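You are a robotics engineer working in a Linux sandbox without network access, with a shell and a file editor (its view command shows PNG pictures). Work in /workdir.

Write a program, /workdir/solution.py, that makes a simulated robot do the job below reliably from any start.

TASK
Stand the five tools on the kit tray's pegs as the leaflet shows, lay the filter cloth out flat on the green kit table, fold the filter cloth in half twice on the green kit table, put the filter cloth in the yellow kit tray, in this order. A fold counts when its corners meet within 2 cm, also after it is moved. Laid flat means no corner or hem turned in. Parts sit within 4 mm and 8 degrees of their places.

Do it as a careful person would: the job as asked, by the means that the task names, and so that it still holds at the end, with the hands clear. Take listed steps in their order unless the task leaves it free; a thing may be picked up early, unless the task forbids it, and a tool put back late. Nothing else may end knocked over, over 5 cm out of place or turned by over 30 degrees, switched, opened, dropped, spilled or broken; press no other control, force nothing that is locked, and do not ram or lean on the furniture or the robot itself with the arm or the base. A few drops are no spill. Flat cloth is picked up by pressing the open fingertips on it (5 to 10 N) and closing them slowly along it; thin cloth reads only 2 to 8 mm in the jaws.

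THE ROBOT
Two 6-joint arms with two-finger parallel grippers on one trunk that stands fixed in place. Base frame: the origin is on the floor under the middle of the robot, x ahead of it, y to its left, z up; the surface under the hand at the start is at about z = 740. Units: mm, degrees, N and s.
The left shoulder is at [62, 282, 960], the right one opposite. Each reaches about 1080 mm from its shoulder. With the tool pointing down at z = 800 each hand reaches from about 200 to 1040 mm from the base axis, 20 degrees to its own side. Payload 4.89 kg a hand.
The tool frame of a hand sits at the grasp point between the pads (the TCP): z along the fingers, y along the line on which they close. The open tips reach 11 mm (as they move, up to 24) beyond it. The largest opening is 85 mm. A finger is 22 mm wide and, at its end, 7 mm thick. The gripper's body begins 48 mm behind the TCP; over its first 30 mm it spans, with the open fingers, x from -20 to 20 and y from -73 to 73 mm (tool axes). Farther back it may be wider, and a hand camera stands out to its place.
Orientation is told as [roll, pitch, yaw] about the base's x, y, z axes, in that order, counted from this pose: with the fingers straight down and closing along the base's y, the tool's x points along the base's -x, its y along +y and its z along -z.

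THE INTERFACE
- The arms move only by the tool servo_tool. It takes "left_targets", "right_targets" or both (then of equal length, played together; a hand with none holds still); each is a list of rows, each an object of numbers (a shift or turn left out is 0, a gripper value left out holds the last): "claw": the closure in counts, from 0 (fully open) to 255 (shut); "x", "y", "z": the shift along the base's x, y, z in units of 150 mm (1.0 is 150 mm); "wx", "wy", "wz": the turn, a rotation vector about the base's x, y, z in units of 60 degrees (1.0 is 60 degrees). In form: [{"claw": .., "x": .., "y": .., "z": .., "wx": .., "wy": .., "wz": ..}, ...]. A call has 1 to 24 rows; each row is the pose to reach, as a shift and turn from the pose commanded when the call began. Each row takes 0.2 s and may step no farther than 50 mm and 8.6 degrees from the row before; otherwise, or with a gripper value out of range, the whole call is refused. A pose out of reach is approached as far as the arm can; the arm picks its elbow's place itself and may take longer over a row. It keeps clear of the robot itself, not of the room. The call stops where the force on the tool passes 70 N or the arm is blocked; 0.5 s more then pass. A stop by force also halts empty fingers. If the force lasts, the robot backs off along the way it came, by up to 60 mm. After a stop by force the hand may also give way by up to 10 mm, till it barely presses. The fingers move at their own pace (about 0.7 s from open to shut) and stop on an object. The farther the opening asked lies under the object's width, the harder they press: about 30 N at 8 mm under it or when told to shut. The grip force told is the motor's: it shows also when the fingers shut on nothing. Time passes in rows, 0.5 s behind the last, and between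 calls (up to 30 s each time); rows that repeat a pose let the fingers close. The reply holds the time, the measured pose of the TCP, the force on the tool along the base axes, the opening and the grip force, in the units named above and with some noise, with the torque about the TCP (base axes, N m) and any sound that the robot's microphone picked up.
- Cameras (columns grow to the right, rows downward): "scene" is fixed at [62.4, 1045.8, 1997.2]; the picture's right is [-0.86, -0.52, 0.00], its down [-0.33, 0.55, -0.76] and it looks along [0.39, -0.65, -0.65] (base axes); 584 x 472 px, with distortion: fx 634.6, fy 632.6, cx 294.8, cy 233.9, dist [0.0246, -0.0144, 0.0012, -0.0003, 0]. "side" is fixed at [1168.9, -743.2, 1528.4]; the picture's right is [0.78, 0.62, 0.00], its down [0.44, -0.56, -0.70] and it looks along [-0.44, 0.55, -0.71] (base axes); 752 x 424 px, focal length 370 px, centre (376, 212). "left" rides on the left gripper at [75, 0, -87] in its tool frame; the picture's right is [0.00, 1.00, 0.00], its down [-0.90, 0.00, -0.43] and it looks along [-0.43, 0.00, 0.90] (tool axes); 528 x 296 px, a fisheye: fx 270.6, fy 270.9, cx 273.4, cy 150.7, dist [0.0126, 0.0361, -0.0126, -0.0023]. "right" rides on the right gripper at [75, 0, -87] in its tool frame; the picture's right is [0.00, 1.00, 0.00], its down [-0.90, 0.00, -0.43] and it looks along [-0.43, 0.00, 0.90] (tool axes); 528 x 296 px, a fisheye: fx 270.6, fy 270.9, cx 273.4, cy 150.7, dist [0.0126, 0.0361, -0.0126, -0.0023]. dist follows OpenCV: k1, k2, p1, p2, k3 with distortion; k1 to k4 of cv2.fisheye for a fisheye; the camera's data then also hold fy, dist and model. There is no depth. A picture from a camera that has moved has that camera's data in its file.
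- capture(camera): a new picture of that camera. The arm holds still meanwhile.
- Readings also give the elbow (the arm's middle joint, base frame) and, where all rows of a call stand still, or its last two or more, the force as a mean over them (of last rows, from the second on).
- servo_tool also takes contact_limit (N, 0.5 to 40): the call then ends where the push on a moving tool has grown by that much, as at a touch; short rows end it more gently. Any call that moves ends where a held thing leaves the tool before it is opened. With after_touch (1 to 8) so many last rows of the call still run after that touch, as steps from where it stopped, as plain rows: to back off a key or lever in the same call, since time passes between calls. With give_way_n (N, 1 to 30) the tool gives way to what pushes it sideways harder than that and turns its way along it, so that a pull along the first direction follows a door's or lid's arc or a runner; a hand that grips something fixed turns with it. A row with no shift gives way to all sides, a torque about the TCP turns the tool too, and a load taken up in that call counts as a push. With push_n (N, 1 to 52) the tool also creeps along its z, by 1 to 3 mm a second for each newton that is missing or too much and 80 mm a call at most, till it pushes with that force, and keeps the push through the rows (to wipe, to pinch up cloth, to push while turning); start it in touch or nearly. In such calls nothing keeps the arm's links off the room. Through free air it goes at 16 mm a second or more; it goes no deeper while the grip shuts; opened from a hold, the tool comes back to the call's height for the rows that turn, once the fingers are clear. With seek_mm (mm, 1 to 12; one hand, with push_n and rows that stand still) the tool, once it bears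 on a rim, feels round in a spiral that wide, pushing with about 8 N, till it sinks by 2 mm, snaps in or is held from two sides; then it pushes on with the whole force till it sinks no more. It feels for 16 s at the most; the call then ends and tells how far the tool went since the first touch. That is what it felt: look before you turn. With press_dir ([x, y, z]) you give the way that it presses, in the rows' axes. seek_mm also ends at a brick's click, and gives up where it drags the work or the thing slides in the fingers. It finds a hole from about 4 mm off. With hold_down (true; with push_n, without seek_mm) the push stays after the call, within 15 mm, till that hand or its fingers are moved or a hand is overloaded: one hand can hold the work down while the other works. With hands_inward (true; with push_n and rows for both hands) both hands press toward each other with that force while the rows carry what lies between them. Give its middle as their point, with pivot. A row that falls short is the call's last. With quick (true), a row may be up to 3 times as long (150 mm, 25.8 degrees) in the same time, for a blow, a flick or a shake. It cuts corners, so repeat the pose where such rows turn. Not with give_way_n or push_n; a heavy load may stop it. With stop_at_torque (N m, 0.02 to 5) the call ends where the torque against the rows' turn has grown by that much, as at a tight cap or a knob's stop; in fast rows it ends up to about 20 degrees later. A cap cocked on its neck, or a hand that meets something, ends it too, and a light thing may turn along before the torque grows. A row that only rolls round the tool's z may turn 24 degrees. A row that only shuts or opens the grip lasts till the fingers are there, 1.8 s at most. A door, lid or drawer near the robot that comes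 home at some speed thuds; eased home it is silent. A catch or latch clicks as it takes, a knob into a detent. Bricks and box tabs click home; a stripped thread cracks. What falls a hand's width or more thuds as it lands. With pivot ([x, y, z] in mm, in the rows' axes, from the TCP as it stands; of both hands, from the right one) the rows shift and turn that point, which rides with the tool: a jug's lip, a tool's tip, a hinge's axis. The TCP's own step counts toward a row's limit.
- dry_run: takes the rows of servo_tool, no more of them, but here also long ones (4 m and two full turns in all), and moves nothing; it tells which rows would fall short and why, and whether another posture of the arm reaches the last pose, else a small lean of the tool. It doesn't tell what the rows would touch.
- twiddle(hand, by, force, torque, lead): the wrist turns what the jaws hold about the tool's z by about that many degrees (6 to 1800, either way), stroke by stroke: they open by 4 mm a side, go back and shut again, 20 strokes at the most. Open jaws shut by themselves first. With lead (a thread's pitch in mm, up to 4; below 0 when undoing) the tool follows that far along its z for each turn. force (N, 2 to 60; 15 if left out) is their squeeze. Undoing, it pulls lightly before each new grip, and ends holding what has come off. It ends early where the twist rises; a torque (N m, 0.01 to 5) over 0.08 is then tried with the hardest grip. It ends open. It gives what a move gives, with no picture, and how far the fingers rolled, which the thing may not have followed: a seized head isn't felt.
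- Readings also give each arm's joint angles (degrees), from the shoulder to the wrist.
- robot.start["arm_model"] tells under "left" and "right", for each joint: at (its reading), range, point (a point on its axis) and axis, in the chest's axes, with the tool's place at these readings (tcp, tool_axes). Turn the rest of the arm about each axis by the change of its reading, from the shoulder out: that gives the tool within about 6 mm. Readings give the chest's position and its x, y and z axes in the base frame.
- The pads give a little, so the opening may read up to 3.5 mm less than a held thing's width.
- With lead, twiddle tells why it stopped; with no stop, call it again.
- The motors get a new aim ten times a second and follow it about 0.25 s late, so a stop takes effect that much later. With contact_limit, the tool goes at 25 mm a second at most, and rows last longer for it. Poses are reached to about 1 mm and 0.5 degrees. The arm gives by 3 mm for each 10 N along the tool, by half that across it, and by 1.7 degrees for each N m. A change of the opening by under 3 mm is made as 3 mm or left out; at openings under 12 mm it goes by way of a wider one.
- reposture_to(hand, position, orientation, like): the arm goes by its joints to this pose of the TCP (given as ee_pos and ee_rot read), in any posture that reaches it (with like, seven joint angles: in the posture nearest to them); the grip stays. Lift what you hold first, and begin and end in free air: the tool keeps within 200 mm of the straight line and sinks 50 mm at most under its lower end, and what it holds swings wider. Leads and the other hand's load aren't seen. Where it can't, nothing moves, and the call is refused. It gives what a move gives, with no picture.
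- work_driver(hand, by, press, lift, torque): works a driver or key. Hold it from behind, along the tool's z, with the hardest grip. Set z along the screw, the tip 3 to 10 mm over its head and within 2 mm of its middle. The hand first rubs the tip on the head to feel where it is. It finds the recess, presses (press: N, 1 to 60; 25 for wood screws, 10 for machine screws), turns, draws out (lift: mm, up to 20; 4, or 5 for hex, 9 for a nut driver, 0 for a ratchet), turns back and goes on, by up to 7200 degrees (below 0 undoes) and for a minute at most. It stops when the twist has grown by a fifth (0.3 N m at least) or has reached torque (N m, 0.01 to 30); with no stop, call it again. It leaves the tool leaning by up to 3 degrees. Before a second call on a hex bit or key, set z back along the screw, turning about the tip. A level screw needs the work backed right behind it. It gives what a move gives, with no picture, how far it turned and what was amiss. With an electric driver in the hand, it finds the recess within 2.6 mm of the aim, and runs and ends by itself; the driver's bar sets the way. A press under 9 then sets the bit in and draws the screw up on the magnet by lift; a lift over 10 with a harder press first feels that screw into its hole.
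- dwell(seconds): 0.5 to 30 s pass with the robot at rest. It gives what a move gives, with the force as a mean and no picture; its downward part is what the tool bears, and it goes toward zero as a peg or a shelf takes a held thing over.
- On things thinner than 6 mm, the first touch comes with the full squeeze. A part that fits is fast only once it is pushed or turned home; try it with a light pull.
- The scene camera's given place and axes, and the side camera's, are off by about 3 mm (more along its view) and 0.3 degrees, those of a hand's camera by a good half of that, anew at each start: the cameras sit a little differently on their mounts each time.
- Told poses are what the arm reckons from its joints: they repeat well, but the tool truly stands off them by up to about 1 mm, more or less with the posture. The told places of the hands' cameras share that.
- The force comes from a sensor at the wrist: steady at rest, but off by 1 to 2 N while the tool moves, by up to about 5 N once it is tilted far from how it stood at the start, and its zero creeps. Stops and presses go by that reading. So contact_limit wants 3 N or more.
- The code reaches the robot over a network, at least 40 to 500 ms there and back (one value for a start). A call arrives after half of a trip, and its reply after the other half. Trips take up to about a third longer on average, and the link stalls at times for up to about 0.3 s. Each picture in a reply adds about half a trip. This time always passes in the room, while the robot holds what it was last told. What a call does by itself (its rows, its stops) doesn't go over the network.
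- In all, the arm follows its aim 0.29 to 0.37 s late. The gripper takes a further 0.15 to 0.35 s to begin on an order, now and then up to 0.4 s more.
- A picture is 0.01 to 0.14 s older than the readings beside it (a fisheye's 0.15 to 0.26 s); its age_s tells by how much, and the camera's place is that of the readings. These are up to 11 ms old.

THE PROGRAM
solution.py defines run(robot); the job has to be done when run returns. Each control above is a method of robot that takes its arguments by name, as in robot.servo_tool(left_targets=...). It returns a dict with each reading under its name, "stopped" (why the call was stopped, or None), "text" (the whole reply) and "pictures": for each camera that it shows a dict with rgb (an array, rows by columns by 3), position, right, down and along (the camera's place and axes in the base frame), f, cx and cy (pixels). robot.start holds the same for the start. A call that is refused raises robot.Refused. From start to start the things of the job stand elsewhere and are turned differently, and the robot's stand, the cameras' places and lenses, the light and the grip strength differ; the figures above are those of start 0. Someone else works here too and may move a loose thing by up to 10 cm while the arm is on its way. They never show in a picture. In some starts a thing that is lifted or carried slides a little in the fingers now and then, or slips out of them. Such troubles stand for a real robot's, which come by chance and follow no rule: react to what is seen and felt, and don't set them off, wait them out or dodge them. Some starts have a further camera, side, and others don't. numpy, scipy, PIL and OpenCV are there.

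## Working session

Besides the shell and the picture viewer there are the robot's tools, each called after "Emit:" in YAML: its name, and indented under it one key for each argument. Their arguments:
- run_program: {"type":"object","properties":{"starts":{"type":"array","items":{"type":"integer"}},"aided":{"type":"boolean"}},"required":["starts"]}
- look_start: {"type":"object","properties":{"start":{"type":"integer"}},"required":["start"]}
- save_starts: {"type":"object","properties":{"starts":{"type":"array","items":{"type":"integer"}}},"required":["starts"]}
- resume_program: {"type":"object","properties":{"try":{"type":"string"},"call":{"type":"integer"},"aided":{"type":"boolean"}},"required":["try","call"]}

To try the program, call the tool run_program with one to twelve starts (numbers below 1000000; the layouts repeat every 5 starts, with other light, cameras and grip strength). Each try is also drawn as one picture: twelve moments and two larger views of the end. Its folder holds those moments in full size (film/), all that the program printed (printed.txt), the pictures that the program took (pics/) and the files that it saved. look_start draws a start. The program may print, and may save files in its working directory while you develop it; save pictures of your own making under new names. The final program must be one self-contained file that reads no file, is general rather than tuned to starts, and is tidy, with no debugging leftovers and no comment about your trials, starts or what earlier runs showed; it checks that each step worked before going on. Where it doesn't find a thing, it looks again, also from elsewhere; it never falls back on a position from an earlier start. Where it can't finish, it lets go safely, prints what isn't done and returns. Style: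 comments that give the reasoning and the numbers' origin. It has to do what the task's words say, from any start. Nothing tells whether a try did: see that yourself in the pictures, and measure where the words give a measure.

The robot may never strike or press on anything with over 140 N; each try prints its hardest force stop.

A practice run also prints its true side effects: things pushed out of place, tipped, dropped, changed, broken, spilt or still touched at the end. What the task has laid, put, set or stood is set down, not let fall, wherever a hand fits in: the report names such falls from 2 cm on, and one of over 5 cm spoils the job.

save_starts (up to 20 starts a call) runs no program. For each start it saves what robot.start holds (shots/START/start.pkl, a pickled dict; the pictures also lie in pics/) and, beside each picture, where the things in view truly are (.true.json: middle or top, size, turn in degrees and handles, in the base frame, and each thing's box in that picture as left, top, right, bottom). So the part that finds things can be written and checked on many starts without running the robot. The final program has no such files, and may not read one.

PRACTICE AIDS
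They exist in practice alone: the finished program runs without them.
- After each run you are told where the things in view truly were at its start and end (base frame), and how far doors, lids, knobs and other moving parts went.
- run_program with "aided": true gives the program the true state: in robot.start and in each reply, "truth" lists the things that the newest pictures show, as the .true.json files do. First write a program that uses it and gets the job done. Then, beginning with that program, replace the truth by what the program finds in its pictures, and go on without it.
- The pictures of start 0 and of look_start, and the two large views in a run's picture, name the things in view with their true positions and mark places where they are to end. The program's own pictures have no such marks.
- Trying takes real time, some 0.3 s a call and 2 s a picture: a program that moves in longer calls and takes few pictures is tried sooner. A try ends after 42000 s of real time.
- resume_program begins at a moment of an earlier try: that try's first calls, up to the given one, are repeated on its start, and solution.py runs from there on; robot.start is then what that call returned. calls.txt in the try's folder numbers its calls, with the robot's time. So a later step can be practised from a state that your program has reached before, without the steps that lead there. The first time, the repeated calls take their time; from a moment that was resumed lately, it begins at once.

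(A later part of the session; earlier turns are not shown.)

```bash
cd /workdir; cat src/10_base.py src/20_vision.py
```

```text
import collections
import copy
import functools
import itertools

import cv2
import numpy as np
from scipy import ndimage, optimize, sparse
from scipy.sparse import csgraph
from scipy.spatial.transform import Rotation

# --------------------------------------------------------------------------
# The robot: geometry, moves and pictures.  Units: mm, degrees, N.
# --------------------------------------------------------------------------
HANDS = ("left", "right")
SIDE = {"left": 1.0, "right": -1.0}
OTHER = {"left": "right", "right": "left"}
UP = np.array([0.0, 0.0, 1.0])
TABLE_Z = 740.0
# Link lengths, as robot.start["arm_model"] gives them.
ARM_BASE = np.array([60.0, 420.0, 960.0])
UPPER_ARM, FOREARM, WRIST_SIDE, WRIST_LINK, WRIST_TO_TCP = 425.0, 392.0, 134.0, 100.0, 242.0
# The tool's axes at orientation [0, 0, 0], and the hand camera in the tool's frame.
TOOL_AXES = np.diag([-1.0, 1.0, -1.0])
CAMERA_IN_TOOL = np.array([75.0, 0.0, -87.0])
CAMERA_AXES = np.array([[0.0, 1.0, 0.0], [-0.903, 0.0, -0.43], [-0.43, 0.0, 0.903]])
MAX_GAP = 85.2
# Above the 1 to 2 N by which the force reading is off in motion.
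TOUCH = 5.0


class Trouble(Exception):
    """A step did not work out; the caller looks again and retries."""


class Beyond(Trouble):
    """A thing is out of sight or of reach, which trying again will hardly mend."""


def unit(v):
    v = np.asarray(v, float)
    return v / max(np.linalg.norm(v), 1e-9)


def dist(a, b):
    return float(np.linalg.norm(np.subtract(a, b)))


def heading(angle):
    return np.array([np.cos(np.radians(angle)), np.sin(np.radians(angle))])


def bearing(v):
    return float(np.degrees(np.arctan2(v[1], v[0])))


def left_of(v):
    return np.array([-v[1], v[0]])


def wrap(angle, period=360.0):
    return (angle + period / 2) % period - period / 2


def above(xy, height):
    """The point that lies so high over the table."""
    return np.array([xy[0], xy[1], TABLE_Z + height])


def facing(yaw, lean=0.0, toward=None):
    """Fingers down and yawed, then swung by `lean` to point toward a bearing."""
    axis = -left_of(heading(yaw if toward is None else toward))
    return (Rotation.from_rotvec(np.r_[axis, 0.0] * lean, degrees=True)
            * Rotation.from_euler("z", yaw, degrees=True))


def yawed(angle):
    return Rotation.from_euler("z", angle, degrees=True)


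def yaw_of(rot):
    """A hand's yaw, read off the line on which its fingers close."""
    return wrap(bearing(rot.apply([0.0, 1.0, 0.0])) - 90)


def between(first, second, share):
    """The pose (position, rotation) part of the way from one pose to another."""
    turn = (second[1] * first[1].inv()).as_rotvec()
    return first[0] + (second[0] - first[0]) * share, Rotation.from_rotvec(turn * share) * first[1]


def poses_along(way):
    """The poses through some waypoints, at most 25 mm and 12 degrees apart."""
    for first, second in zip(way, way[1:]):
        steps = max(dist(first[0], second[0]) / 25, np.degrees((second[1] * first[1].inv()).magnitude()) / 12)
        for share in np.linspace(0, 1, 2 + int(steps)):
            yield between(first, second, share)


def tool_axes(rot):
    return rot.as_matrix() @ TOOL_AXES


def tip_reach(gap):
    """How far the tips stand beyond the TCP: they swing on 57 mm links, 11 mm open to 24 shut."""
    return 24.0 - 57.0 + np.sqrt(57.0 ** 2 - (gap / 2 - 6.3) ** 2)


def tips_at(point, rot, gap=0.0):
    """The pose with the fingertips to both sides of a point and their lowest edge at its height."""
    axes = tool_axes(rot)
    return point + (11 * abs(axes[2, 0]) + (gap / 2 + 7) * abs(axes[2, 1])) * UP - tip_reach(gap) * axes[:, 2], rot


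def arm_base(hand):
    return ARM_BASE * [1.0, SIDE[hand], 1.0]


def outward(hand, point):
    """The bearing of a point from the arm's own base."""
    return bearing(np.asarray(point)[:2] - arm_base(hand)[:2])


def posture(hand, pos, rot):
    """The wrist's middle, the way in which the link behind it points, and the bearing of the arm's plane."""
    along = tool_axes(rot)[:, 2]
    wrist = pos - WRIST_TO_TCP * along
    aside = np.degrees(np.arcsin(min(WRIST_SIDE / dist(wrist[:2], arm_base(hand)[:2]), 1.0)))
    plane = outward(hand, wrist) + SIDE[hand] * aside
    return wrist, np.cross(along, np.r_[heading(plane + 90), 0.0]), plane


def reach_margin(hand, pos, rot):
    """By how many mm the arm, elbow up, is short of being stretched; below 0 if it can't get there."""
    axes, base = tool_axes(rot), arm_base(hand)
    wrist, link, plane = posture(hand, pos, rot)
    roll = np.degrees(np.arctan2(link @ axes[:, 1], -link @ axes[:, 0]))
    # Stay 20 degrees off the wrist's singularity and inside the last joint's 175 degrees.
    if dist(wrist[:2], base[:2]) < 2 * WRIST_SIDE or np.linalg.norm(link) < 0.34 or abs(roll) > 168:
        return -1000.0
    joint = wrist - WRIST_LINK * unit(link) - base
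    return UPPER_ARM + FOREARM - float(np.hypot(joint[:2] @ heading(plane), joint[2]))


def within_reach(hand, pos, rot, margin=6.0):
    """The rotation, leaned away from the arm's base by as little as it takes to reach pos."""
    axis = np.r_[-left_of(heading(outward(hand, pos))), 0.0]
    leaning = (Rotation.from_rotvec(axis * lean, degrees=True) * rot for lean in range(0, 70, 2))
    return next((r for r in leaning if reach_margin(hand, pos, r) > margin), rot)


def reaching(hand, point, rot, gap=0.0):
    """As tips_at, with the hand leaned outward by as much as the reach asks."""
    axis = np.r_[-left_of(heading(outward(hand, point))), 0.0]
    for lean in range(0, 70, 2):
        pose = tips_at(point, Rotation.from_rotvec(axis * lean, degrees=True) * rot, gap)
        if reach_margin(hand, *pose) > 8:
            return pose
    raise Beyond(f"the {hand} hand does not reach that far")


def hand_spheres(pos, rot, gap):
    """Centres and radii of spheres that stand for fingers, links, body, camera and wrist."""
    tip, half = tip_reach(gap), gap / 2
    finger = [(6, half + 3.5, tip - 4, 5), (6, half + 6, tip - 22, 8), (4, half + 12, tip - 42, 14),
              (0, half / 2 + 36, -48, 18), (0, 42, -72, 22)]
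    parts = np.array([(sx * x, sy * y, z, r) for x, y, z, r in finger for sx in (1, -1) for sy in (1, -1)]
                     + [(0, 0, -70, 22), (0, 0, -115, 40), (82, 0, -101, 26)] + [(0, 0, z, 44) for z in (-165, -220, -270)])
    return pos + parts[:, :3] @ tool_axes(rot).T, parts[:, 3]


def arms_apart(left, right, gap=MAX_GAP):
    """The least distance between the arms at two poses; the wrist's housings are 80 mm thick."""
    spheres = []
    for hand, (pos, rot) in zip(HANDS, (left, right)):
        centres, radii = hand_spheres(pos, rot, gap)
        wrist, link, plane = posture(hand, pos, rot)
        housings = wrist + np.array([(50, 0), (100, 0), (130, 0), (100, 67), (100, 134)]) @ [
            -unit(link), np.r_[SIDE[hand] * heading(plane + 90), 0.0]]
        spheres.append((np.vstack([centres, housings]), np.r_[radii, [42.0] * len(housings)]))
    (first, first_radii), (second, second_radii) = spheres
    return float((np.linalg.norm(first[:, None] - second, axis=-1) - first_radii[:, None] - second_radii).min())


class Rig:
    """The two arms, commanded in absolute poses."""

    def __init__(self, robot):
        self.robot = robot
        self.state = robot.start
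        # Rows count from the pose last commanded, so that is kept here.
        self.aim = {hand: (self.pos(hand), self.rot(hand)) for hand in HANDS}
        self.mount_error = {hand: np.zeros(6) for hand in HANDS}

    def pos(self, hand):
        return np.array(self.state[hand + "_ee_pos"], float)

    def rot(self, hand):
        return Rotation.from_euler("xyz", self.state[hand + "_ee_rot"], degrees=True)

    def gap(self, hand):
        return float(self.state[hand + "_finger_gap"])

    def squeeze(self, hand):
        return float(self.state[hand + "_grasp_force"])

    def force(self, hand):
        return np.array(self.state[hand + "_contact_force"], float)

    def steady_force(self, hand):
        self.state = self.robot.dwell(seconds=1.0)
        return self.force(hand)

    def tips(self, hand):
        return self.pos(hand) + tip_reach(self.gap(hand)) * tool_axes(self.rot(hand))[:, 2]

    def picture(self, hand):
        return Picture(self.robot.capture(camera=hand)["pictures"][hand], self.gap(hand), self.mount_error[hand])

    def play(self, rows, **options):
        """Run rows of (position, rotation, opening or None) per hand; gives why they stopped, or None."""
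        for first in range(0, len(next(iter(rows.values()))), 24):
            targets = {}
            for hand, poses in rows.items():
                origin, turned = self.aim[hand]
                targets[hand + "_targets"] = part = []
                for pos, rot, gap in poses[first:first + 24]:
                    step = np.r_[(pos - origin) / 150.0, (rot * turned.inv()).as_rotvec(degrees=True) / 60.0]
                    part.append(dict(zip(("x", "y", "z", "wx", "wy", "wz"), map(float, step))))
                    if gap is not None:
                        part[-1]["claw"] = float(np.clip(255.0 * (1.0 - gap / MAX_GAP), 0.0, 255.0))
            try:
                self.state = self.robot.servo_tool(**targets, **options)
            except self.robot.Refused as refusal:
                raise Trouble(f"a move was refused: {refusal}") from refusal
            stopped = self.state["stopped"]
            for hand, poses in rows.items():
                pos, rot, _ = poses[first:first + 24][-1]
                # After a stop, a press or a row that fell short, the robot aims at where it stands.
                miss = dist(pos, self.pos(hand)) + 60 * (rot * self.rot(hand).inv()).magnitude()
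                give = 1.5 + 0.6 * np.linalg.norm(self.force(hand))
                lost = self.state["stopped"] or miss > give or "push_n" in options
                self.aim[hand] = (self.pos(hand), self.rot(hand)) if lost else (pos, rot)
                if miss > 15 and "push_n" not in options:
                    stopped = stopped or f"the {hand} hand fell short"
            if stopped:
                return stopped
        return None

    def closest(self, paths):
        """How near the arms come to each other on their way, as far as that is under 100 mm."""
        count = max(map(len, paths.values()))
        stages = list(zip(*([self.aim[hand], *paths.get(hand, [self.aim[hand]] * count)] for hand in HANDS)))
        least = 100.0
        for first, second in zip(stages, stages[1:]):
            for share in np.linspace(1, 0, 1 + int(max(dist(a[0], b[0]) for a, b in zip(first, second)) / 35), endpoint=False):
                left, right = (between(a, b, share) for a, b in zip(first, second))
                if dist(left[0][:2], right[0][:2]) < 400:
                    least = min(least, arms_apart(left, right))
        return least

    def follow(self, paths, speed=240.0, gap=None, **options):
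        """Take each hand through its (position, rotation) waypoints, the hands in step."""
        if self.closest(paths) < min(arms_apart(*map(self.aim.get, HANDS)) - 2, 0.0):
            raise Trouble("the arms would touch each other")
        rows = {hand: [] for hand in paths}
        last = {hand: self.aim[hand] for hand in paths}
        most_turn = 24.0 if options.get("quick") else 8.2
        for stage in zip(*paths.values()):
            goals = {hand: (np.asarray(pos, float), rot) for hand, (pos, rot) in zip(paths, stage)}
            count = int(np.ceil(max(max(dist(pos, last[hand][0]) / (0.2 * speed),
                                        np.degrees((rot * last[hand][1].inv()).magnitude()) / most_turn)
                                    for hand, (pos, rot) in goals.items()) - 1e-6))
            for hand, goal in goals.items():
                rows[hand] += [(*between(last[hand], goal, i / count), gap) for i in range(1, count + 1)]
            last = goals
        rows = {hand: poses or [(*last[hand], gap)] for hand, poses in rows.items()}
        return self.play(rows, **options)

    def move(self, hand, pos, rot=None, **options):
        return self.follow({hand: [(pos, self.aim[hand][1] if rot is None else rot)]}, **options)

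    def shift(self, hand, by, **options):
        return self.move(hand, self.aim[hand][0] + by, **options)

    def jaws(self, gaps):
        """Open or shut fingers; such a row lasts until they are there."""
        self.play({hand: [(*self.aim[hand], gap)] for hand, gap in gaps.items()})


# --------------------------------------------------------------------------
# Seeing: only the hand cameras are used, since the others stand anywhere.
# --------------------------------------------------------------------------
HIDDEN, GREEN, BLUE, ORANGE, YELLOW, DARK, GREY, BEIGE = range(8)
TABLE_RGB = np.array([92.0, 162.0, 132.0])


class Picture:
    """A hand camera's picture, with the camera's model and a colour class for each pixel."""

    def __init__(self, data, gap, mount_error=np.zeros(6)):
        self.rgb = np.ascontiguousarray(data["rgb"], dtype=np.uint8)
        self.told_origin = np.array(data["position"], float)
        self.told_axes = np.array([data["right"], data["down"], data["along"]], float)
        self.focal = np.array([data["f"], data.get("fy", data["f"])], float)
        self.centre = np.array([data["cx"], data["cy"]], float)
        # The lens as a table: a ray's angle off the axis against its radius in the picture.
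        self.angles = np.linspace(0.0, 1.45, 400)
        k = np.array(data.get("dist", np.zeros(5)), float)
        if data.get("model") == "fisheye":
            self.radii = self.angles * np.polyval([k[3], k[2], k[1], k[0], 1.0], self.angles ** 2)
        else:
            flat = np.tan(self.angles)
            self.radii = np.maximum.accumulate(flat * np.polyval([k[-1], k[1], k[0], 1.0], flat ** 2))
        self.remount(mount_error)
        self.tint = self._balanced()
        self.classes = self._classified(gap)

    def remount(self, error):
        """Correct the told pose by a shift (mm) and a turn (degrees) in the camera's own axes."""
        self.origin = self.told_origin + error[:3] @ self.told_axes
        self.axes = Rotation.from_rotvec(error[3:], degrees=True).as_matrix() @ self.told_axes

    def _pixels(self, local):
        side = np.maximum(np.hypot(local[..., 0], local[..., 1]), 1e-9)
        radius = np.interp(np.arctan2(side, local[..., 2]), self.angles, self.radii)
        return local[..., :2] * (radius / side)[..., None] * self.focal + self.centre

    def project(self, points):
        """Pixels of base-frame points; those beside or behind the camera land outside the picture."""
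        return self._pixels((np.asarray(points, float) - self.origin) @ self.axes.T)

    def rays(self, pixels):
        flat = (np.asarray(pixels, float) - self.centre) / self.focal
        radius = np.maximum(np.linalg.norm(flat, axis=-1), 1e-9)
        angle = np.interp(radius, self.radii, self.angles)
        return np.concatenate([flat * (np.sin(angle) / radius)[..., None], np.cos(angle)[..., None]], -1) @ self.axes

    def on_level(self, pixels, height):
        """Where the rays through these pixels meet the level so high over the table."""
        rays = self.rays(pixels)
        length = (TABLE_Z + height - self.origin[2]) / np.minimum(rays[..., 2], -1e-3)
        return (self.origin + rays * length[..., None])[..., :2]

    def sample(self, image, points, smooth=False):
        """The image's values at a grid of base-frame points; 0 outside the picture."""
        return cv2.remap(image, self.project(points).astype(np.float32), None,
                         cv2.INTER_LINEAR if smooth else cv2.INTER_NEAREST)

    def _balanced(self):
        """Exposure and colour cast are taken out by scaling the table top to its usual green."""
        soft = cv2.GaussianBlur(self.rgb.astype(np.float32), (0, 0), 0.7)
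        r, g, b = np.moveaxis(soft, -1, 0)
        table = (g > 1.25 * r) & (g > 1.03 * b) & (b > 1.05 * r) & (g > 50)
        if table.sum() < 1500:
            return soft
        lit = table & (g >= np.median(g[table]))
        gain = TABLE_RGB / np.median(soft[lit], axis=0)
        # Cameras also differ in saturation, which is no cast: the cast is put right only in part.
        return soft * (gain[1] * np.clip(gain / gain[1], 0.88, 1.14) ** 0.5).astype(np.float32)

    def _classified(self, gap):
        r, g, b = np.moveaxis(self.tint, -1, 0)
        classes = np.where((r > 1.04 * b) | (g > 175), BEIGE, GREY).astype(np.uint8)
        classes[(b < 0.5 * g) & (r > 0.9 * g)] = YELLOW
        classes[(g > 1.22 * r) & (g > 0.95 * b)] = GREEN
        classes[(self.tint.max(axis=-1) < 50) | ((self.tint.max(axis=-1) < 74) & (g - r < 25))] = DARK
        classes[(r > 1.55 * g + 8) & (r > b)] = ORANGE
        classes[(b > 1.12 * g + 8) & (b > 1.45 * r + 8)] = BLUE
        # The fingers: pad, its bracket and the link down to the body, as (x, from y, to y, z).
        tip = tip_reach(gap)
        half = gap / 2
        levels = [(13, half - 2.5, half + 10.5, tip + 2), (14, half - 2.5, half + 18, tip - 18),
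                  (15, half - 2.5, half + 22, tip - 38), (20, half - 2, half + 33, tip - 47), (20, 8, half / 2 + 50, -52)]
        for sign, pair in itertools.product((1, -1), zip(levels, levels[1:])):
            corners = np.array([(sx * x, sign * y, z) for x, *ys, z in pair for y in ys for sx in (1, -1)])
            pixels = self._pixels((corners - CAMERA_IN_TOOL) @ CAMERA_AXES.T)
            cv2.fillConvexPoly(classes, cv2.convexHull(np.round(pixels).astype(np.int32)), HIDDEN)
        return classes

    def shows(self, solid):
        """The share of a solid that is in sight."""
        return np.mean(self.sample(self.classes, solid) != HIDDEN)

    def without(self, solid, colours):
        """A copy in which a solid counts as hiding what is behind it, except where these colours show."""
        outline = cv2.convexHull(np.round(self.project(solid).reshape(-1, 2)).astype(np.int32))
        covered = cv2.dilate(cv2.fillConvexPoly(np.zeros_like(self.classes), outline, 1), np.ones((5, 5))) > 0
        other = copy.copy(self)
        other.classes = np.where(covered & ~np.isin(self.classes, colours), HIDDEN, self.classes).astype(np.uint8)
        return other


def loft(*levels):
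    """A solid as rings of points, from (height, half length, half width, corner radius) levels."""
    angle = np.radians(np.concatenate([np.linspace(0.01, 89.99, 6) + 90 * i for i in range(4)]))
    way = np.stack([np.cos(angle), np.sin(angle)], -1)
    return np.array([np.c_[np.sign(way) * [a - r, b - r] + way * r, np.full(len(way), z)] for z, a, b, r in levels])


def resting(rings, place):
    """Rotation and foot of a solid on the table.

    A place is (x, y, yaw); that of a fallen tool goes on with its tilt, its spin and how high it is propped up.
    """
    x, y, yaw, tilt, spin, propped = np.r_[place, 0.0, 0.0, 0.0][:6]
    rot = Rotation.from_euler("ZYZ", [yaw, tilt, spin], degrees=True).as_matrix()
    return rot, np.array([x, y, TABLE_Z + abs(propped) - (rings @ rot[2]).min()])


def silhouette(picture, rings):
    """A solid's outline, filled, at twice the picture's resolution, and the colour classes there."""
    pixels = picture.project(rings)
    size = picture.classes.shape[::-1]
    low = np.clip(np.floor(pixels.min(axis=(0, 1))).astype(int) - 6, 0, np.subtract(size, 1))
    high = np.clip(np.ceil(pixels.max(axis=(0, 1))).astype(int) + 7, low + 1, size)
    classes = cv2.resize(picture.classes[low[1]:high[1], low[0]:high[0]], None, fx=2, fy=2,
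                         interpolation=cv2.INTER_NEAREST)
    mask = np.zeros_like(classes)
    fine = np.round(((pixels - low) * 2 + 0.5) * 8).astype(np.int32)
    for i in range(len(fine) - 1):
        cv2.fillConvexPoly(mask, cv2.convexHull(fine[i:i + 2].reshape(-1, 2)), 1, shift=3)
    return mask, classes


def class_counts(mask, classes):
    return cv2.calcHist([classes], [0], mask, [8], [0, 8]).ravel()


def climb(score, start, steps, rounds):
    """Maximise by trying steps along each axis, halving them each round."""
    best = np.array(start, float)
    value = score(best)
    for scale in 0.5 ** np.arange(rounds):
        for _ in range(8):
            before = value
            for step in np.diag(steps)[np.flatnonzero(steps)] * scale:
                for trial in (best + step, best - step):
                    trial_value = score(trial)
                    if trial_value > value:
                        best, value = trial, trial_value
                        break
            if value == before:
                break
    return best


class Thing:
    """A rigid thing that is known by its shape and its colours."""

    def __init__(self, name, rings, colours, marks):
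        self.name = name
        self.rings = rings
        self.height = rings[-1, 0, 2]
        self.half = rings.max(axis=(0, 1))[:2]
        self.round = abs(rings[-1, :, 0].max() - rings[-1, :, 1].max()) < 1
        self.colours = list(colours)
        # Marks: (colours, least share of the outline that they fill).
        self.marks = marks
        self.weights = np.full(8, -0.5)
        self.weights[[HIDDEN, GREEN]] = 0.0, -1.0
        self.weights[self.colours] = 1.0
        self.place = None

    def solid(self, place, floor=0.0):
        rot, foot = resting(self.rings, place)
        return self.rings @ rot.T + foot + floor * UP

    def fit(self, pictures, place, step=8.0, rounds=6, floor=0.0):
        """The place nearby at which the outline covers most of the thing's colours and least else."""
        def score(trial):
            solid = self.solid(trial, floor)
            return sum(class_counts(*silhouette(picture, solid)) @ self.weights for picture in pictures)
        spin = 0.0 if self.round else min(3.0, 60.0 / self.half.max())
        steps = [1.0, 1.0, spin] if len(place) == 3 else [1.0, 1.0, 1.0, 0.5, spin, 0.5 * (len(pictures) > 1)]
        return climb(score, place, step * np.array(steps), rounds)

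    def match(self, pictures, solid, marks=()):
        """Near 1 where the thing's colours fill this solid's outlines and end there; 0 or less if not."""
        inside, around = np.zeros(8), np.zeros(8)
        for picture in pictures:
            mask, classes = silhouette(picture, solid)
            inside += class_counts(mask, classes)
            around += class_counts(cv2.dilate(mask, np.ones((19, 19))) - cv2.dilate(mask, np.ones((7, 7))), classes)
        inside[HIDDEN] = around[HIDDEN] = 0.0
        if inside.sum() < 800 or any(inside[colours].sum() < share * inside.sum() for colours, share in marks):
            return 0.0
        return inside[self.colours].sum() / inside.sum() - around[self.colours].sum() / max(around.sum(), 1.0)


class Tool(Thing):
    """A tool, with the height at which it is gripped and its width there."""

    def __init__(self, name, levels, colours, marks, grip_height, grip_width, soft=False):
        # All tools begin with the same socket, 37 mm wide and 32 mm high.
        levels = [level if len(level) == 4 else (*level, level[1], level[1]) for level in [(0, 18.6), (32, 18.3), *levels]]
        super().__init__(name, loft(*levels), colours, marks)
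        self.grip_height = grip_height
        self.grip_width = grip_width
        self.soft = soft


def make_tools():
    """The tools in the leaflet's order, which is also that of their pegs from left to right.

    The shapes are measured from side views; a flat mouth lies along the tool's own x.
    """
    return [
        Tool("crevice tool", [(57, 16.8, 5, 5), (135, 14.8, 4.6, 4.5)], [DARK], [([DARK], 0.7)], 108, 14),
        Tool("blower cone", [(78, 7.2), (104, 4.8)], [ORANGE], [([ORANGE], 0.6)], 100, 15),
        Tool("dusting brush", [(52, 25), (76, 27.3)], [DARK, BEIGE], [([DARK], 0.15), ([BEIGE], 0.15)], 70, 54),
        Tool("stepped adaptor", [(34, 16), (50, 15.7), (52, 13.5), (66, 13.2), (68, 11), (82, 10.8)],
             [BLUE, DARK], [([BLUE], 0.55)], 60, 34, soft=True),
        Tool("upholstery tool", [(52, 23, 13, 10), (74, 32, 8.5, 4)], [GREY, ORANGE, DARK],
             [([GREY, ORANGE], 0.35), ([GREY], 0.15)], 78, 29),
    ]
```

```bash
cd /workdir; cat src/30_world.py
```

```text
# --------------------------------------------------------------------------
# The bench: what stands where, and how the hands get about without touching it.
# --------------------------------------------------------------------------
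# The tray's own x points from the cloth's compartment to the pegs; measured from close pictures.
PEGS = np.array([(113.0, y) for y in (100.0, 55.7, 2.0, -51.4, -97.3)])
PEG_TOP, TRAY_FLOOR, TRAY_WALL = 25.5, 4.0, 30.0
COMPARTMENT = np.array([-43.0, 0.0])
BIN_RIM = 16.0
# The green mat ends this far short of the table's edge.
RIM = 4.0
# Places from which the hands look over the table (TCP x, y, height), nearest first.
LOOKOUTS = [{"left": (730, 200, 290), "right": (730, -420, 290)},
            {"left": (770, 380, 270), "right": (700, -90, 270)},
            {"left": (690, 40, 250), "right": (770, -560, 270)}]
PARKED = {"left": (above((580, 460), 250), facing(0)), "right": (above((600, -520), 250), facing(0))}
# All of the table top that the arms can reach, as a grid.
GRID_STEP = 6.0
GRID = np.stack(np.meshgrid(np.arange(480, 1200, GRID_STEP), np.arange(-860, 660, GRID_STEP), indexing="ij"), -1)


def level(points, height):
    """Points of the table top, raised to a height."""
    points = np.asarray(points, float)
    return np.concatenate([points, np.full(points.shape[:-1] + (1,), TABLE_Z + height)], -1)


def from_frame(place, points):
    ahead = heading(place[2])
    return np.asarray(place[:2]) + np.asarray(points) @ np.array([ahead, left_of(ahead)])


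def box_distance(place, half, points):
    """Distance of points from a rectangle on the table, or a disc if `half` is one number; negative inside."""
    if np.ndim(half) == 0:
        return np.linalg.norm(points - np.asarray(place[:2]), axis=-1) - half
    ahead = heading(place[2])
    beyond = np.abs((points - np.asarray(place[:2])) @ np.array([ahead, left_of(ahead)]).T) - half
    return np.linalg.norm(np.maximum(beyond, 0.0), axis=-1) + np.minimum(beyond.max(axis=-1), 0.0)


def clearance(obstacles, centres, radii):
    """The least distance between spheres and upright boxes (place, half size, height)."""
    least = 1000.0
    for place, half, height in obstacles:
        aside = box_distance(place, half, centres[:, :2])
        over = centres[:, 2] - TABLE_Z - height
        apart = np.hypot(np.maximum(aside, 0), np.maximum(over, 0)) + np.minimum(np.maximum(aside, over), 0)
        least = min(least, float((apart - radii).min()))
    return least


def find_peg(picture, guess, reach=9.0):
    """The middle of the peg top near a guess, or None.  The top is a bright disc, 27 mm wide."""
    span = np.arange(-reach - 20, reach + 20.1, 0.5)
    patch = np.asarray(guess) + np.stack(np.meshgrid(span, span, indexing="ij"), -1)
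    light = picture.sample(np.ascontiguousarray(picture.tint[..., 1]), level(patch, PEG_TOP), smooth=True)
    yellow = picture.sample(picture.classes, level(patch, PEG_TOP)) == YELLOW
    radius = np.hypot(*np.meshgrid(*[np.arange(-18, 18.1, 0.5)] * 2))
    disc, ring = radius < 13, (radius > 15) & (radius < 18)
    contrast = cv2.filter2D(np.log(light + 20), -1, disc / disc.sum() - ring / ring.sum())
    contrast[cv2.filter2D(yellow.astype(np.float32), -1, (radius < 15) / (radius < 15).sum()) < 0.97] = 0
    contrast[np.linalg.norm(patch - guess, axis=-1) > reach] = 0
    peak = np.unravel_index(contrast.argmax(), contrast.shape)
    if contrast[peak] < 0.1:
        return None
    # Along each ray the top ends where it first gets a tenth darker; a circle is fitted to these ends.
    ways = np.array([heading(a) for a in range(0, 360, 6)])
    radii = np.arange(8, 19, 0.2)
    rays = ndimage.map_coordinates(light, np.moveaxis(peak + 2 * ways[:, None] * radii[:, None], -1, 0), order=1)
    darker = rays < 0.9 * np.median(rays[:, :8])
    ends = (ways * radii[darker.argmax(axis=1)][:, None])[darker.any(axis=1)]
    if len(ends) < 30:
        return None
    circle = optimize.least_squares(lambda c: np.linalg.norm(ends - c[:2], axis=1) - c[2], [0, 0, 13.5],
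                                    loss="soft_l1", f_scale=0.5)
    good = 11.5 < circle.x[2] < 16 and np.median(np.abs(circle.fun)) < 0.8
    return patch[peak] + circle.x[:2] if good else None


class Bench:
    """What is known of the table and the things on it."""

    def __init__(self, rig):
        self.rig = rig
        self.tools = make_tools()
        self.tray = Thing("kit tray", loft((0, 157, 127, 2), (TRAY_WALL, 157, 127, 2)), [YELLOW], [([YELLOW], 0.3)])
        self.bin = Thing("cloth bin", loft((0, 110, 135, 2), (45, 110, 135, 2)), [BLUE], [([BLUE], 0.2)])
        self.front = None
        self.top = None
        self.green = np.zeros(GRID.shape[:2], bool)
        self.heap = None
        self.gauged = False

    # ---- getting about ----

    def obstacles(self, but=None):
        boxes = [] if self.heap is None else [self.heap]
        for thing in [self.tray, self.bin, *self.tools]:
            if thing is but or thing.place is None:
                continue
            if thing not in self.tools:
                for side in np.array([(1, 0), (-1, 0), (0, 1), (0, -1)]):
                    wall = np.r_[from_frame(thing.place, side * (thing.half - 3)), thing.place[2]]
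                    boxes.append((wall, np.where(side, 3.0, thing.half), thing.height))
                if thing is self.tray:
                    row = np.r_[from_frame(thing.place, (PEGS[0, 0], 0)), thing.place[2]]
                    boxes.append((row, thing.half - (PEGS[0, 0], 0), PEG_TOP))
            elif len(thing.place) == 3:
                boxes.append((thing.place, thing.half[0] if thing.round else thing.half, thing.height + TRAY_FLOOR))
            else:
                middle = from_frame(thing.place, [thing.height / 2, 0])
                boxes.append((np.r_[middle, thing.place[2]], np.array([thing.height / 2, thing.half[0]]), 56.0))
        return boxes

    def room(self, points, but=None):
        """How far points of the table top are from the nearest thing."""
        boxes = [(box.place, box.half, 0) for box in (self.tray, self.bin) if box.place is not None]
        return np.min([box_distance(place, half, np.asarray(points)) for place, half, _ in boxes + self.obstacles(but)], axis=0)

    def route(self, hand, pos, rot, lowest=0.0):
        """Waypoints to a pose: up, across at the lowest height that clears everything, and down."""
        start, turned = self.rig.aim[hand]
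        pos = np.asarray(pos, float)
        middle = (start + pos) / 2
        # The wrist must not roll through its end stop, which lies opposite the arm's own bearing.
        rolls = [wrap(bearing(tool_axes(r)[:, 1]) - 90 - outward(hand, p) - 10 * SIDE[hand])
                 for p, r in ((start, turned), (pos, rot))]
        if abs(rolls[0] - rolls[1]) > 150:
            halfway = facing(outward(hand, middle) + 10 * SIDE[hand] + np.mean(rolls))
        else:
            halfway = between((start, turned), (pos, rot), 0.5)[1]
        obstacles, gap = self.obstacles(), self.rig.gap(hand)
        for height in np.arange(max(lowest, 70.0), max(lowest, 190.0) + 1, 20.0):
            way = [(above(p, max(p[2] - TABLE_Z, height)), r) for p, r in ((start, turned), (middle, halfway), (pos, rot))]
            if all(clearance(obstacles, *hand_spheres(p, r, gap)) > 14 for p, r in poses_along(way)):
                break
        return [(p, within_reach(hand, p, r, 3.0)) for p, r in way] + [(pos, rot)]

    def low_way(self, start, goal, tool):
        """Spots, 24 mm apart, that lead a tool round the other things and keep it off the table's edge."""
        radius = min(tool.half.max(), 28.0)
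        inland = ndimage.distance_transform_edt(self.top) * GRID_STEP
        toll = 1 + np.clip(130 - inland, 0, None) ** 2 / 500 + 500.0 * (GRID[..., 0] > max(start[0], goal[0]) + 60)
        for place, half, height in self.obstacles(but=tool):
            apart = box_distance(place, half, GRID) - radius
            toll += (height / 45) ** 2 * (np.clip(40 - apart, 0, 35) ** 2 / 700 + 8.0 * (apart < 6))
        index = np.arange(toll.size).reshape(toll.shape)
        pairs = [(index[:-1], index[1:]), (index[:, :-1], index[:, 1:]),
                 (index[:-1, :-1], index[1:, 1:]), (index[:-1, 1:], index[1:, :-1])]
        first, second = (np.concatenate([pair[i].ravel() for pair in pairs]) for i in (0, 1))
        cells, toll = GRID.reshape(-1, 2), toll.ravel()
        cost = np.linalg.norm(cells[first] - cells[second], axis=1) * (toll[first] + toll[second])
        here, there = (np.linalg.norm(cells - p[:2], axis=1).argmin() for p in (start, goal))
        graph = sparse.coo_matrix((cost, (first, second)), shape=(len(cells), len(cells)))
        _, onward = csgraph.dijkstra(graph, directed=False, indices=there, return_predecessors=True)
        way = [here]
        while way[-1] != there:
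            way.append(onward[way[-1]])
        line = ndimage.uniform_filter1d(np.vstack([start[:2], start[:2], cells[way[1:-1]], goal, goal]), 3, axis=0)
        run = np.r_[0.0, np.linalg.norm(np.diff(line, axis=0), axis=1).cumsum()]
        marks = np.linspace(0.0, run[-1], 2 + int(run[-1] / 24))
        return np.stack([np.interp(marks, run, column) for column in line.T], -1)

    def travel(self, goals, gap=None, lowest=0.0):
        """Take empty hands to poses."""
        goals = {hand: goal for hand, goal in goals.items()
                 if dist(goal[0], self.rig.aim[hand][0]) > 0.3 or (goal[1] * self.rig.aim[hand][1].inv()).magnitude() > 0.01}
        routes = {hand: self.route(hand, *goal, lowest) for hand, goal in goals.items()}
        if len(routes) == 2 and self.rig.closest(routes) < 20:
            in_turn = [{hand: way + way[-1:] * len(way) if hand == first else [self.rig.aim[hand]] * len(way) + way
                        for hand, way in routes.items()} for first in HANDS]
            routes = max(routes, *in_turn, key=lambda paths: round(self.rig.closest(paths)))
        stopped = routes and self.rig.follow(routes, gap=gap)
        if stopped:
            raise Trouble(stopped)

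    def park(self, hand):
        self.travel({hand: PARKED[hand]})

    def travel_alone(self, hand, pos, rot, gap=MAX_GAP, lowest=0.0):
        """Take one hand to a pose and the other out of its way."""
        other = OTHER[hand]
        if dist(self.rig.aim[other][0][:2], pos[:2]) < 300 and dist(self.rig.aim[hand][0][:2], pos[:2]) < 250:
            self.park(other)
        self.travel({hand: (pos, rot), other: PARKED[other]}, gap, lowest)

    # ---- finding things ----

    def look_over(self, count):
        """Pictures of the table from so many lookouts per hand."""
        pictures = []
        for spots in LOOKOUTS[:count]:
            self.travel({hand: (above(spot, spot[2]), facing(0, -10)) for hand, spot in spots.items()}, MAX_GAP, 190)
            pictures += [self.rig.picture(hand) for hand in HANDS]
        return pictures

    def survey(self, count=2):
        """Find the table's outline, the tray, the bin and the tools afresh."""
        pictures = self.look_over(count)
        seen = np.array([picture.sample(picture.classes, level(GRID, 0)) for picture in pictures])
        self.green |= ndimage.binary_opening((seen == GREEN).any(axis=0), iterations=2)
        labels, _ = ndimage.label(self.green)
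        cells = np.argwhere(labels == 1 + np.bincount(labels.ravel(), minlength=2)[1:].argmax())
        if len(cells) < 2000:
            raise Trouble("the green table is not in sight")
        hull = cv2.convexHull(cells[:, ::-1].astype(np.int32))
        self.top = cv2.fillConvexPoly(np.zeros(labels.shape, np.uint8), hull, 1) > 0
        # The mat begins, on average, half a cell before its first cell.
        middle = np.abs(GRID[0, :, 1] + 100) < 300
        self.front = float(np.mean(GRID[self.top.argmax(axis=0)[middle], 0, 0])) - RIM - GRID_STEP / 2
        self.bin.place = self.find_box(self.bin, pictures)
        tray = self.find_box(self.tray, pictures)
        if tray is None:
            raise Trouble("the kit tray is not in sight")
        if tray is not self.tray.place:
            self.tray.place, self.gauged = tray, False
        for tool in self.tools:
            tool.place = self.find_tool(tool, pictures)
        self.heap = self.find_heap(pictures)
        return pictures

    def find_heap(self, pictures):
        """A box round the heaped cloth: beige that hides the table, nearer to the bin than the leaflet is."""
        seen = np.array([picture.sample(picture.classes, level(GRID, 30.0)) for picture in pictures])
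        covered = (seen == BEIGE).any(axis=0) & ~np.isin(seen, [GREEN, BLUE]).any(axis=0) & self.top
        labels, count = ndimage.label(ndimage.binary_opening(covered, iterations=2))
        patches = [cells for cells in (GRID[labels == i + 1] for i in range(count)) if len(cells) > 120]
        if not patches or self.bin.place is None:
            return None
        cells = min(patches, key=lambda cells: dist(cells.mean(axis=0), self.bin.place[:2]))
        middle, size, yaw = cv2.minAreaRect(cells.astype(np.float32))
        return np.r_[middle, yaw], np.array(size) / 2, 90.0

    def find_box(self, box, pictures, keep=0.93):
        """A box covers the cells at which no picture shows the table, neither at its foot nor at its rim."""
        seen = np.array([p.sample(p.classes, level(GRID, h)) for p in pictures for h in (0.0, box.height)])
        table = (seen == GREEN).any(axis=0)
        coloured = np.isin(seen, box.colours).any(axis=0) & ~table & self.top
        labels, _ = ndimage.label(ndimage.binary_closing(coloured, iterations=2))
        cells = GRID[labels == 1 + np.bincount(labels.ravel(), minlength=2)[1:].argmax()]
        if len(cells) < 300:
            return None
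        middle, _, yaw = cv2.minAreaRect(cells.astype(np.float32))
        near = np.linalg.norm(GRID - middle, axis=-1) < 300
        points, votes = GRID[near], (1.0 * coloured - table)[near]

        def score(place):
            return np.clip(0.5 - box_distance(place, box.half, points) / GRID_STEP, 0, 1) @ votes
        place = max((climb(score, [*middle, yaw + turn], [16, 16, 8], 6) for turn in (0, 90)), key=score)
        # A box that is seen only in part fits in more ways than one: it stays where it was if that fits as well.
        if box.place is not None and score(box.place) > keep * score(place):
            return box.place
        return np.r_[place[:2], wrap(place[2], 180)]

    def candidates(self, tool, pictures, heights):
        """Patches of the table over which, at these heights, the pictures show only the tool's colours."""
        seen = np.array([picture.sample(picture.classes, level(GRID, h)) for picture in pictures for h in heights])
        # One cell's leeway, as the cameras are off by a few mm and the crevice tool is thin.
        fitting = ndimage.binary_dilation(np.isin(seen, tool.colours), np.ones((1, 3, 3))).sum(axis=0)
        likely = (fitting >= 0.8 * (seen != HIDDEN).sum(axis=0)) & np.isin(seen, tool.marks[0][0]).any(axis=0)
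        likely &= self.top & (np.linalg.norm(np.abs(GRID) - ARM_BASE[:2], axis=-1) < 1150)
        if BLUE in tool.colours and self.bin.place is not None:
            likely &= box_distance(self.bin.place, self.bin.half, GRID) > 12
        labels, count = ndimage.label(likely)
        patches = [GRID[labels == i + 1] for i in range(count)]
        return sorted((cells for cells in patches if 3 <= len(cells) <= 500), key=len, reverse=True)[:6]

    def floor(self, xy):
        """The height of what a thing stands on there."""
        for box, height in ((self.tray, TRAY_FLOOR), (self.bin, 8.0)):
            if box.place is not None and box_distance(box.place, box.half, np.asarray(xy[:2])) < 0:
                return height
        return 0.0

    def over_bin(self, points):
        return self.bin.place is not None and box_distance(self.bin.place, self.bin.half, points).min() < -8

    def find_tool(self, tool, pictures):
        """The place, standing or fallen, that explains the pictures best; None if none does."""
        for other in self.tools:
            if other is not tool and other.place is not None:
                solid, colours = other.solid(other.place, self.floor(other.place)), {GREEN, *tool.colours} - {*other.colours}
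                pictures = [picture.without(solid, list(colours)) for picture in pictures]

        def tried(guess, rounds):
            floor = self.floor(guess)
            views = sorted((p for p in pictures if p.shows(tool.solid(guess, floor)) > 0.3),
                           key=lambda p: dist(p.origin, above(guess, 0)))[:3]
            place = tool.fit(views, guess, rounds=rounds, floor=floor)
            solid = tool.solid(place, floor)
            # A sliver that peeps out from behind a finger proves nothing.
            shown = max((picture.shows(solid) for picture in views), default=0.0)
            return tool.match(views, solid, tool.marks) * min(shown / 0.7, 1.0), place

        if tool.place is not None:
            quality, place = tried(tool.place, 5)
            if quality > 0.85:
                return place
        found = [] if tool.place is None else [(quality, place)]
        found += [tried([*cells.mean(axis=0), yaw], 3)
                  for cells in self.candidates(tool, pictures, tool.height * np.array([0.15, 0.45, 0.75]))
                  for yaw in ((0,) if tool.round else (0, 90))]
        quality, place = max(found, key=lambda item: item[0], default=(0.0, None))
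        if quality < 0.88:
            for cells in self.candidates(tool, pictures, [18.0]):
                middle = cells.mean(axis=0)
                lengthwise = bearing(np.linalg.svd(cells - middle, full_matrices=False)[2][0])
                for turn in (0, 90, 180, 270) if len(cells) > 25 else ():
                    foot = middle - 0.45 * tool.height * heading(lengthwise + turn)
                    worth, fallen = tried([*foot, lengthwise + turn, 90, 90, 0], 3)
                    found.append((worth - 0.05, fallen))
            quality, place = max(found, key=lambda item: item[0], default=(0.0, None))
        return tried(place, 6)[1] if quality > 0.6 else None

    def gauge_tray(self):
        """Place the tray by its pegs, seen with the wrist at three rolls.

        The camera's mounting error turns with the wrist and the pegs don't, so both come out.
        """
        in_tray = sum(tool.place is not None and self.floor(tool.place) == TRAY_FLOOR for tool in self.tools)
        height = 190 if in_tray else 120
        for flip in (0, 180):
            place = self.tray.place + [0, 0, flip]
            sights = []
            for roll in (-80, 0, 90):
                pos = above(from_frame(place, PEGS[2]) + 25 * heading(self.tray.place[2] + roll), height)
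                self.travel_alone("right", pos, within_reach("right", pos, facing(self.tray.place[2] + roll)))
                picture = self.rig.picture("right")
                for peg in PEGS:
                    found = find_peg(picture, from_frame(place, peg), 14.0)
                    if found is not None:
                        sights.append((picture, picture.project(above(found, PEG_TOP)), peg))
            if len(sights) >= max(len(PEGS) - in_tray, 1):
                break
        else:
            raise Trouble("the pegs are not in sight")
        # How far the tray's yaw and the mounting error may be off; the latter, once found, stays as it is.
        known = self.rig.mount_error["right"]
        spread = np.r_[2.0, np.repeat([2.0, 0.2], 3) * (0.1 if known.any() else 1.0)]

        def misfit(unknown):
            errors = [(unknown[2:] - np.r_[place[2], known]) / spread]
            for picture, pixel, peg in sights:
                picture.remount(unknown[3:])
                errors.append((picture.on_level(pixel, PEG_TOP) - from_frame(unknown[:3], peg)) / 0.4)
            return np.concatenate(errors)
        solved = optimize.least_squares(misfit, np.r_[place, np.zeros(6)], loss="soft_l1").x
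        self.tray.place, self.rig.mount_error["right"] = solved[:3], solved[3:]
        self.gauged = True

    def gauge_box(self, box):
        """Place the tray or the bin anew, by two views from above it."""
        if box.place is None:
            return
        hand, pictures = "left" if box.place[1] > 0 else "right", []
        for aside in (70, -70):
            pos = above((min(box.place[0], 800.0), box.place[1] + aside), 260)
            self.travel_alone(hand, pos, within_reach(hand, pos, facing(0)), gap=0.0)
            pictures.append(self.rig.picture(hand))
        found = self.find_box(box, pictures, keep=0.985)
        box.place = box.place if found is None else found

    def follow_boxes(self, pictures):
        """Find the tray or the bin again if the table shows where it stood."""
        for box in (self.tray, self.bin):
            if box.place is not None:
                cells = level(GRID[box_distance(box.place, box.half, GRID) < -8][None], 0)
                if np.any([picture.sample(picture.classes, cells) == GREEN for picture in pictures], axis=0).sum() > 25:
                    self.gauge_box(box)

    def gauge_front(self, picture):
        """Place the table's front edge more finely, by a picture from above it."""
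        xs, ys = self.front + np.arange(-15, 25, 0.5), picture.origin[1] + np.arange(-200, 201, 5.0)
        seen = picture.sample(picture.classes, level(np.stack(np.meshgrid(xs, ys, indexing="ij"), -1), 0))
        plain = (seen[0] != HIDDEN) & (seen[0] != GREEN) & (seen[-10:] == GREEN).all(axis=0)
        if plain.sum() > 10:
            self.front = float(np.median(xs[(seen[:, plain] == GREEN).argmax(axis=0)])) - RIM

    def slide_bin(self, goal):
        """Slide the empty bin to a place, by the rim that faces the robot; gives whether it is seen there."""
        rig, box = self.rig, self.bin

        def pose(place, height):
            depth, yaw = box.half[int(abs(wrap(box.place[2], 180)) > 45)], wrap(box.place[2], 90) + place[2] - box.place[2]
            return reaching("left", above(place[:2] - (depth - BIN_RIM / 2) * heading(yaw), box.height + height), facing(yaw - 90))
        for tries_left in (2, 1, 0):
            self.gauge_box(box)
            off = np.r_[goal[:2] - box.place[:2], wrap(goal[2] - box.place[2], 90)]
            print("bin", box.place, off)  # DBG
            there = np.hypot(*off[:2]) < 20 and abs(off[2]) < 10
            if there or not tries_left:
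                return there
            self.travel_alone("left", *pose(box.place, 12), gap=BIN_RIM + 40)
            if not rig.move("left", *pose(box.place, -18), contact_limit=TOUCH):
                rig.jaws({"left": BIN_RIM - 8})
                rig.follow({"left": [pose(box.place + share * off, -18) for share in np.linspace(0.2, 1, 5)]}, speed=120)
                rig.jaws({"left": BIN_RIM + 30})
                box.place = box.place + off
            rig.shift("left", 40 * UP)

    def peg(self, tool):
        return from_frame(self.tray.place, PEGS[self.tools.index(tool)])

    def on_peg(self, tool):
        return tool.place is not None and len(tool.place) == 3 and dist(tool.place[:2], self.peg(tool)) < 16
```

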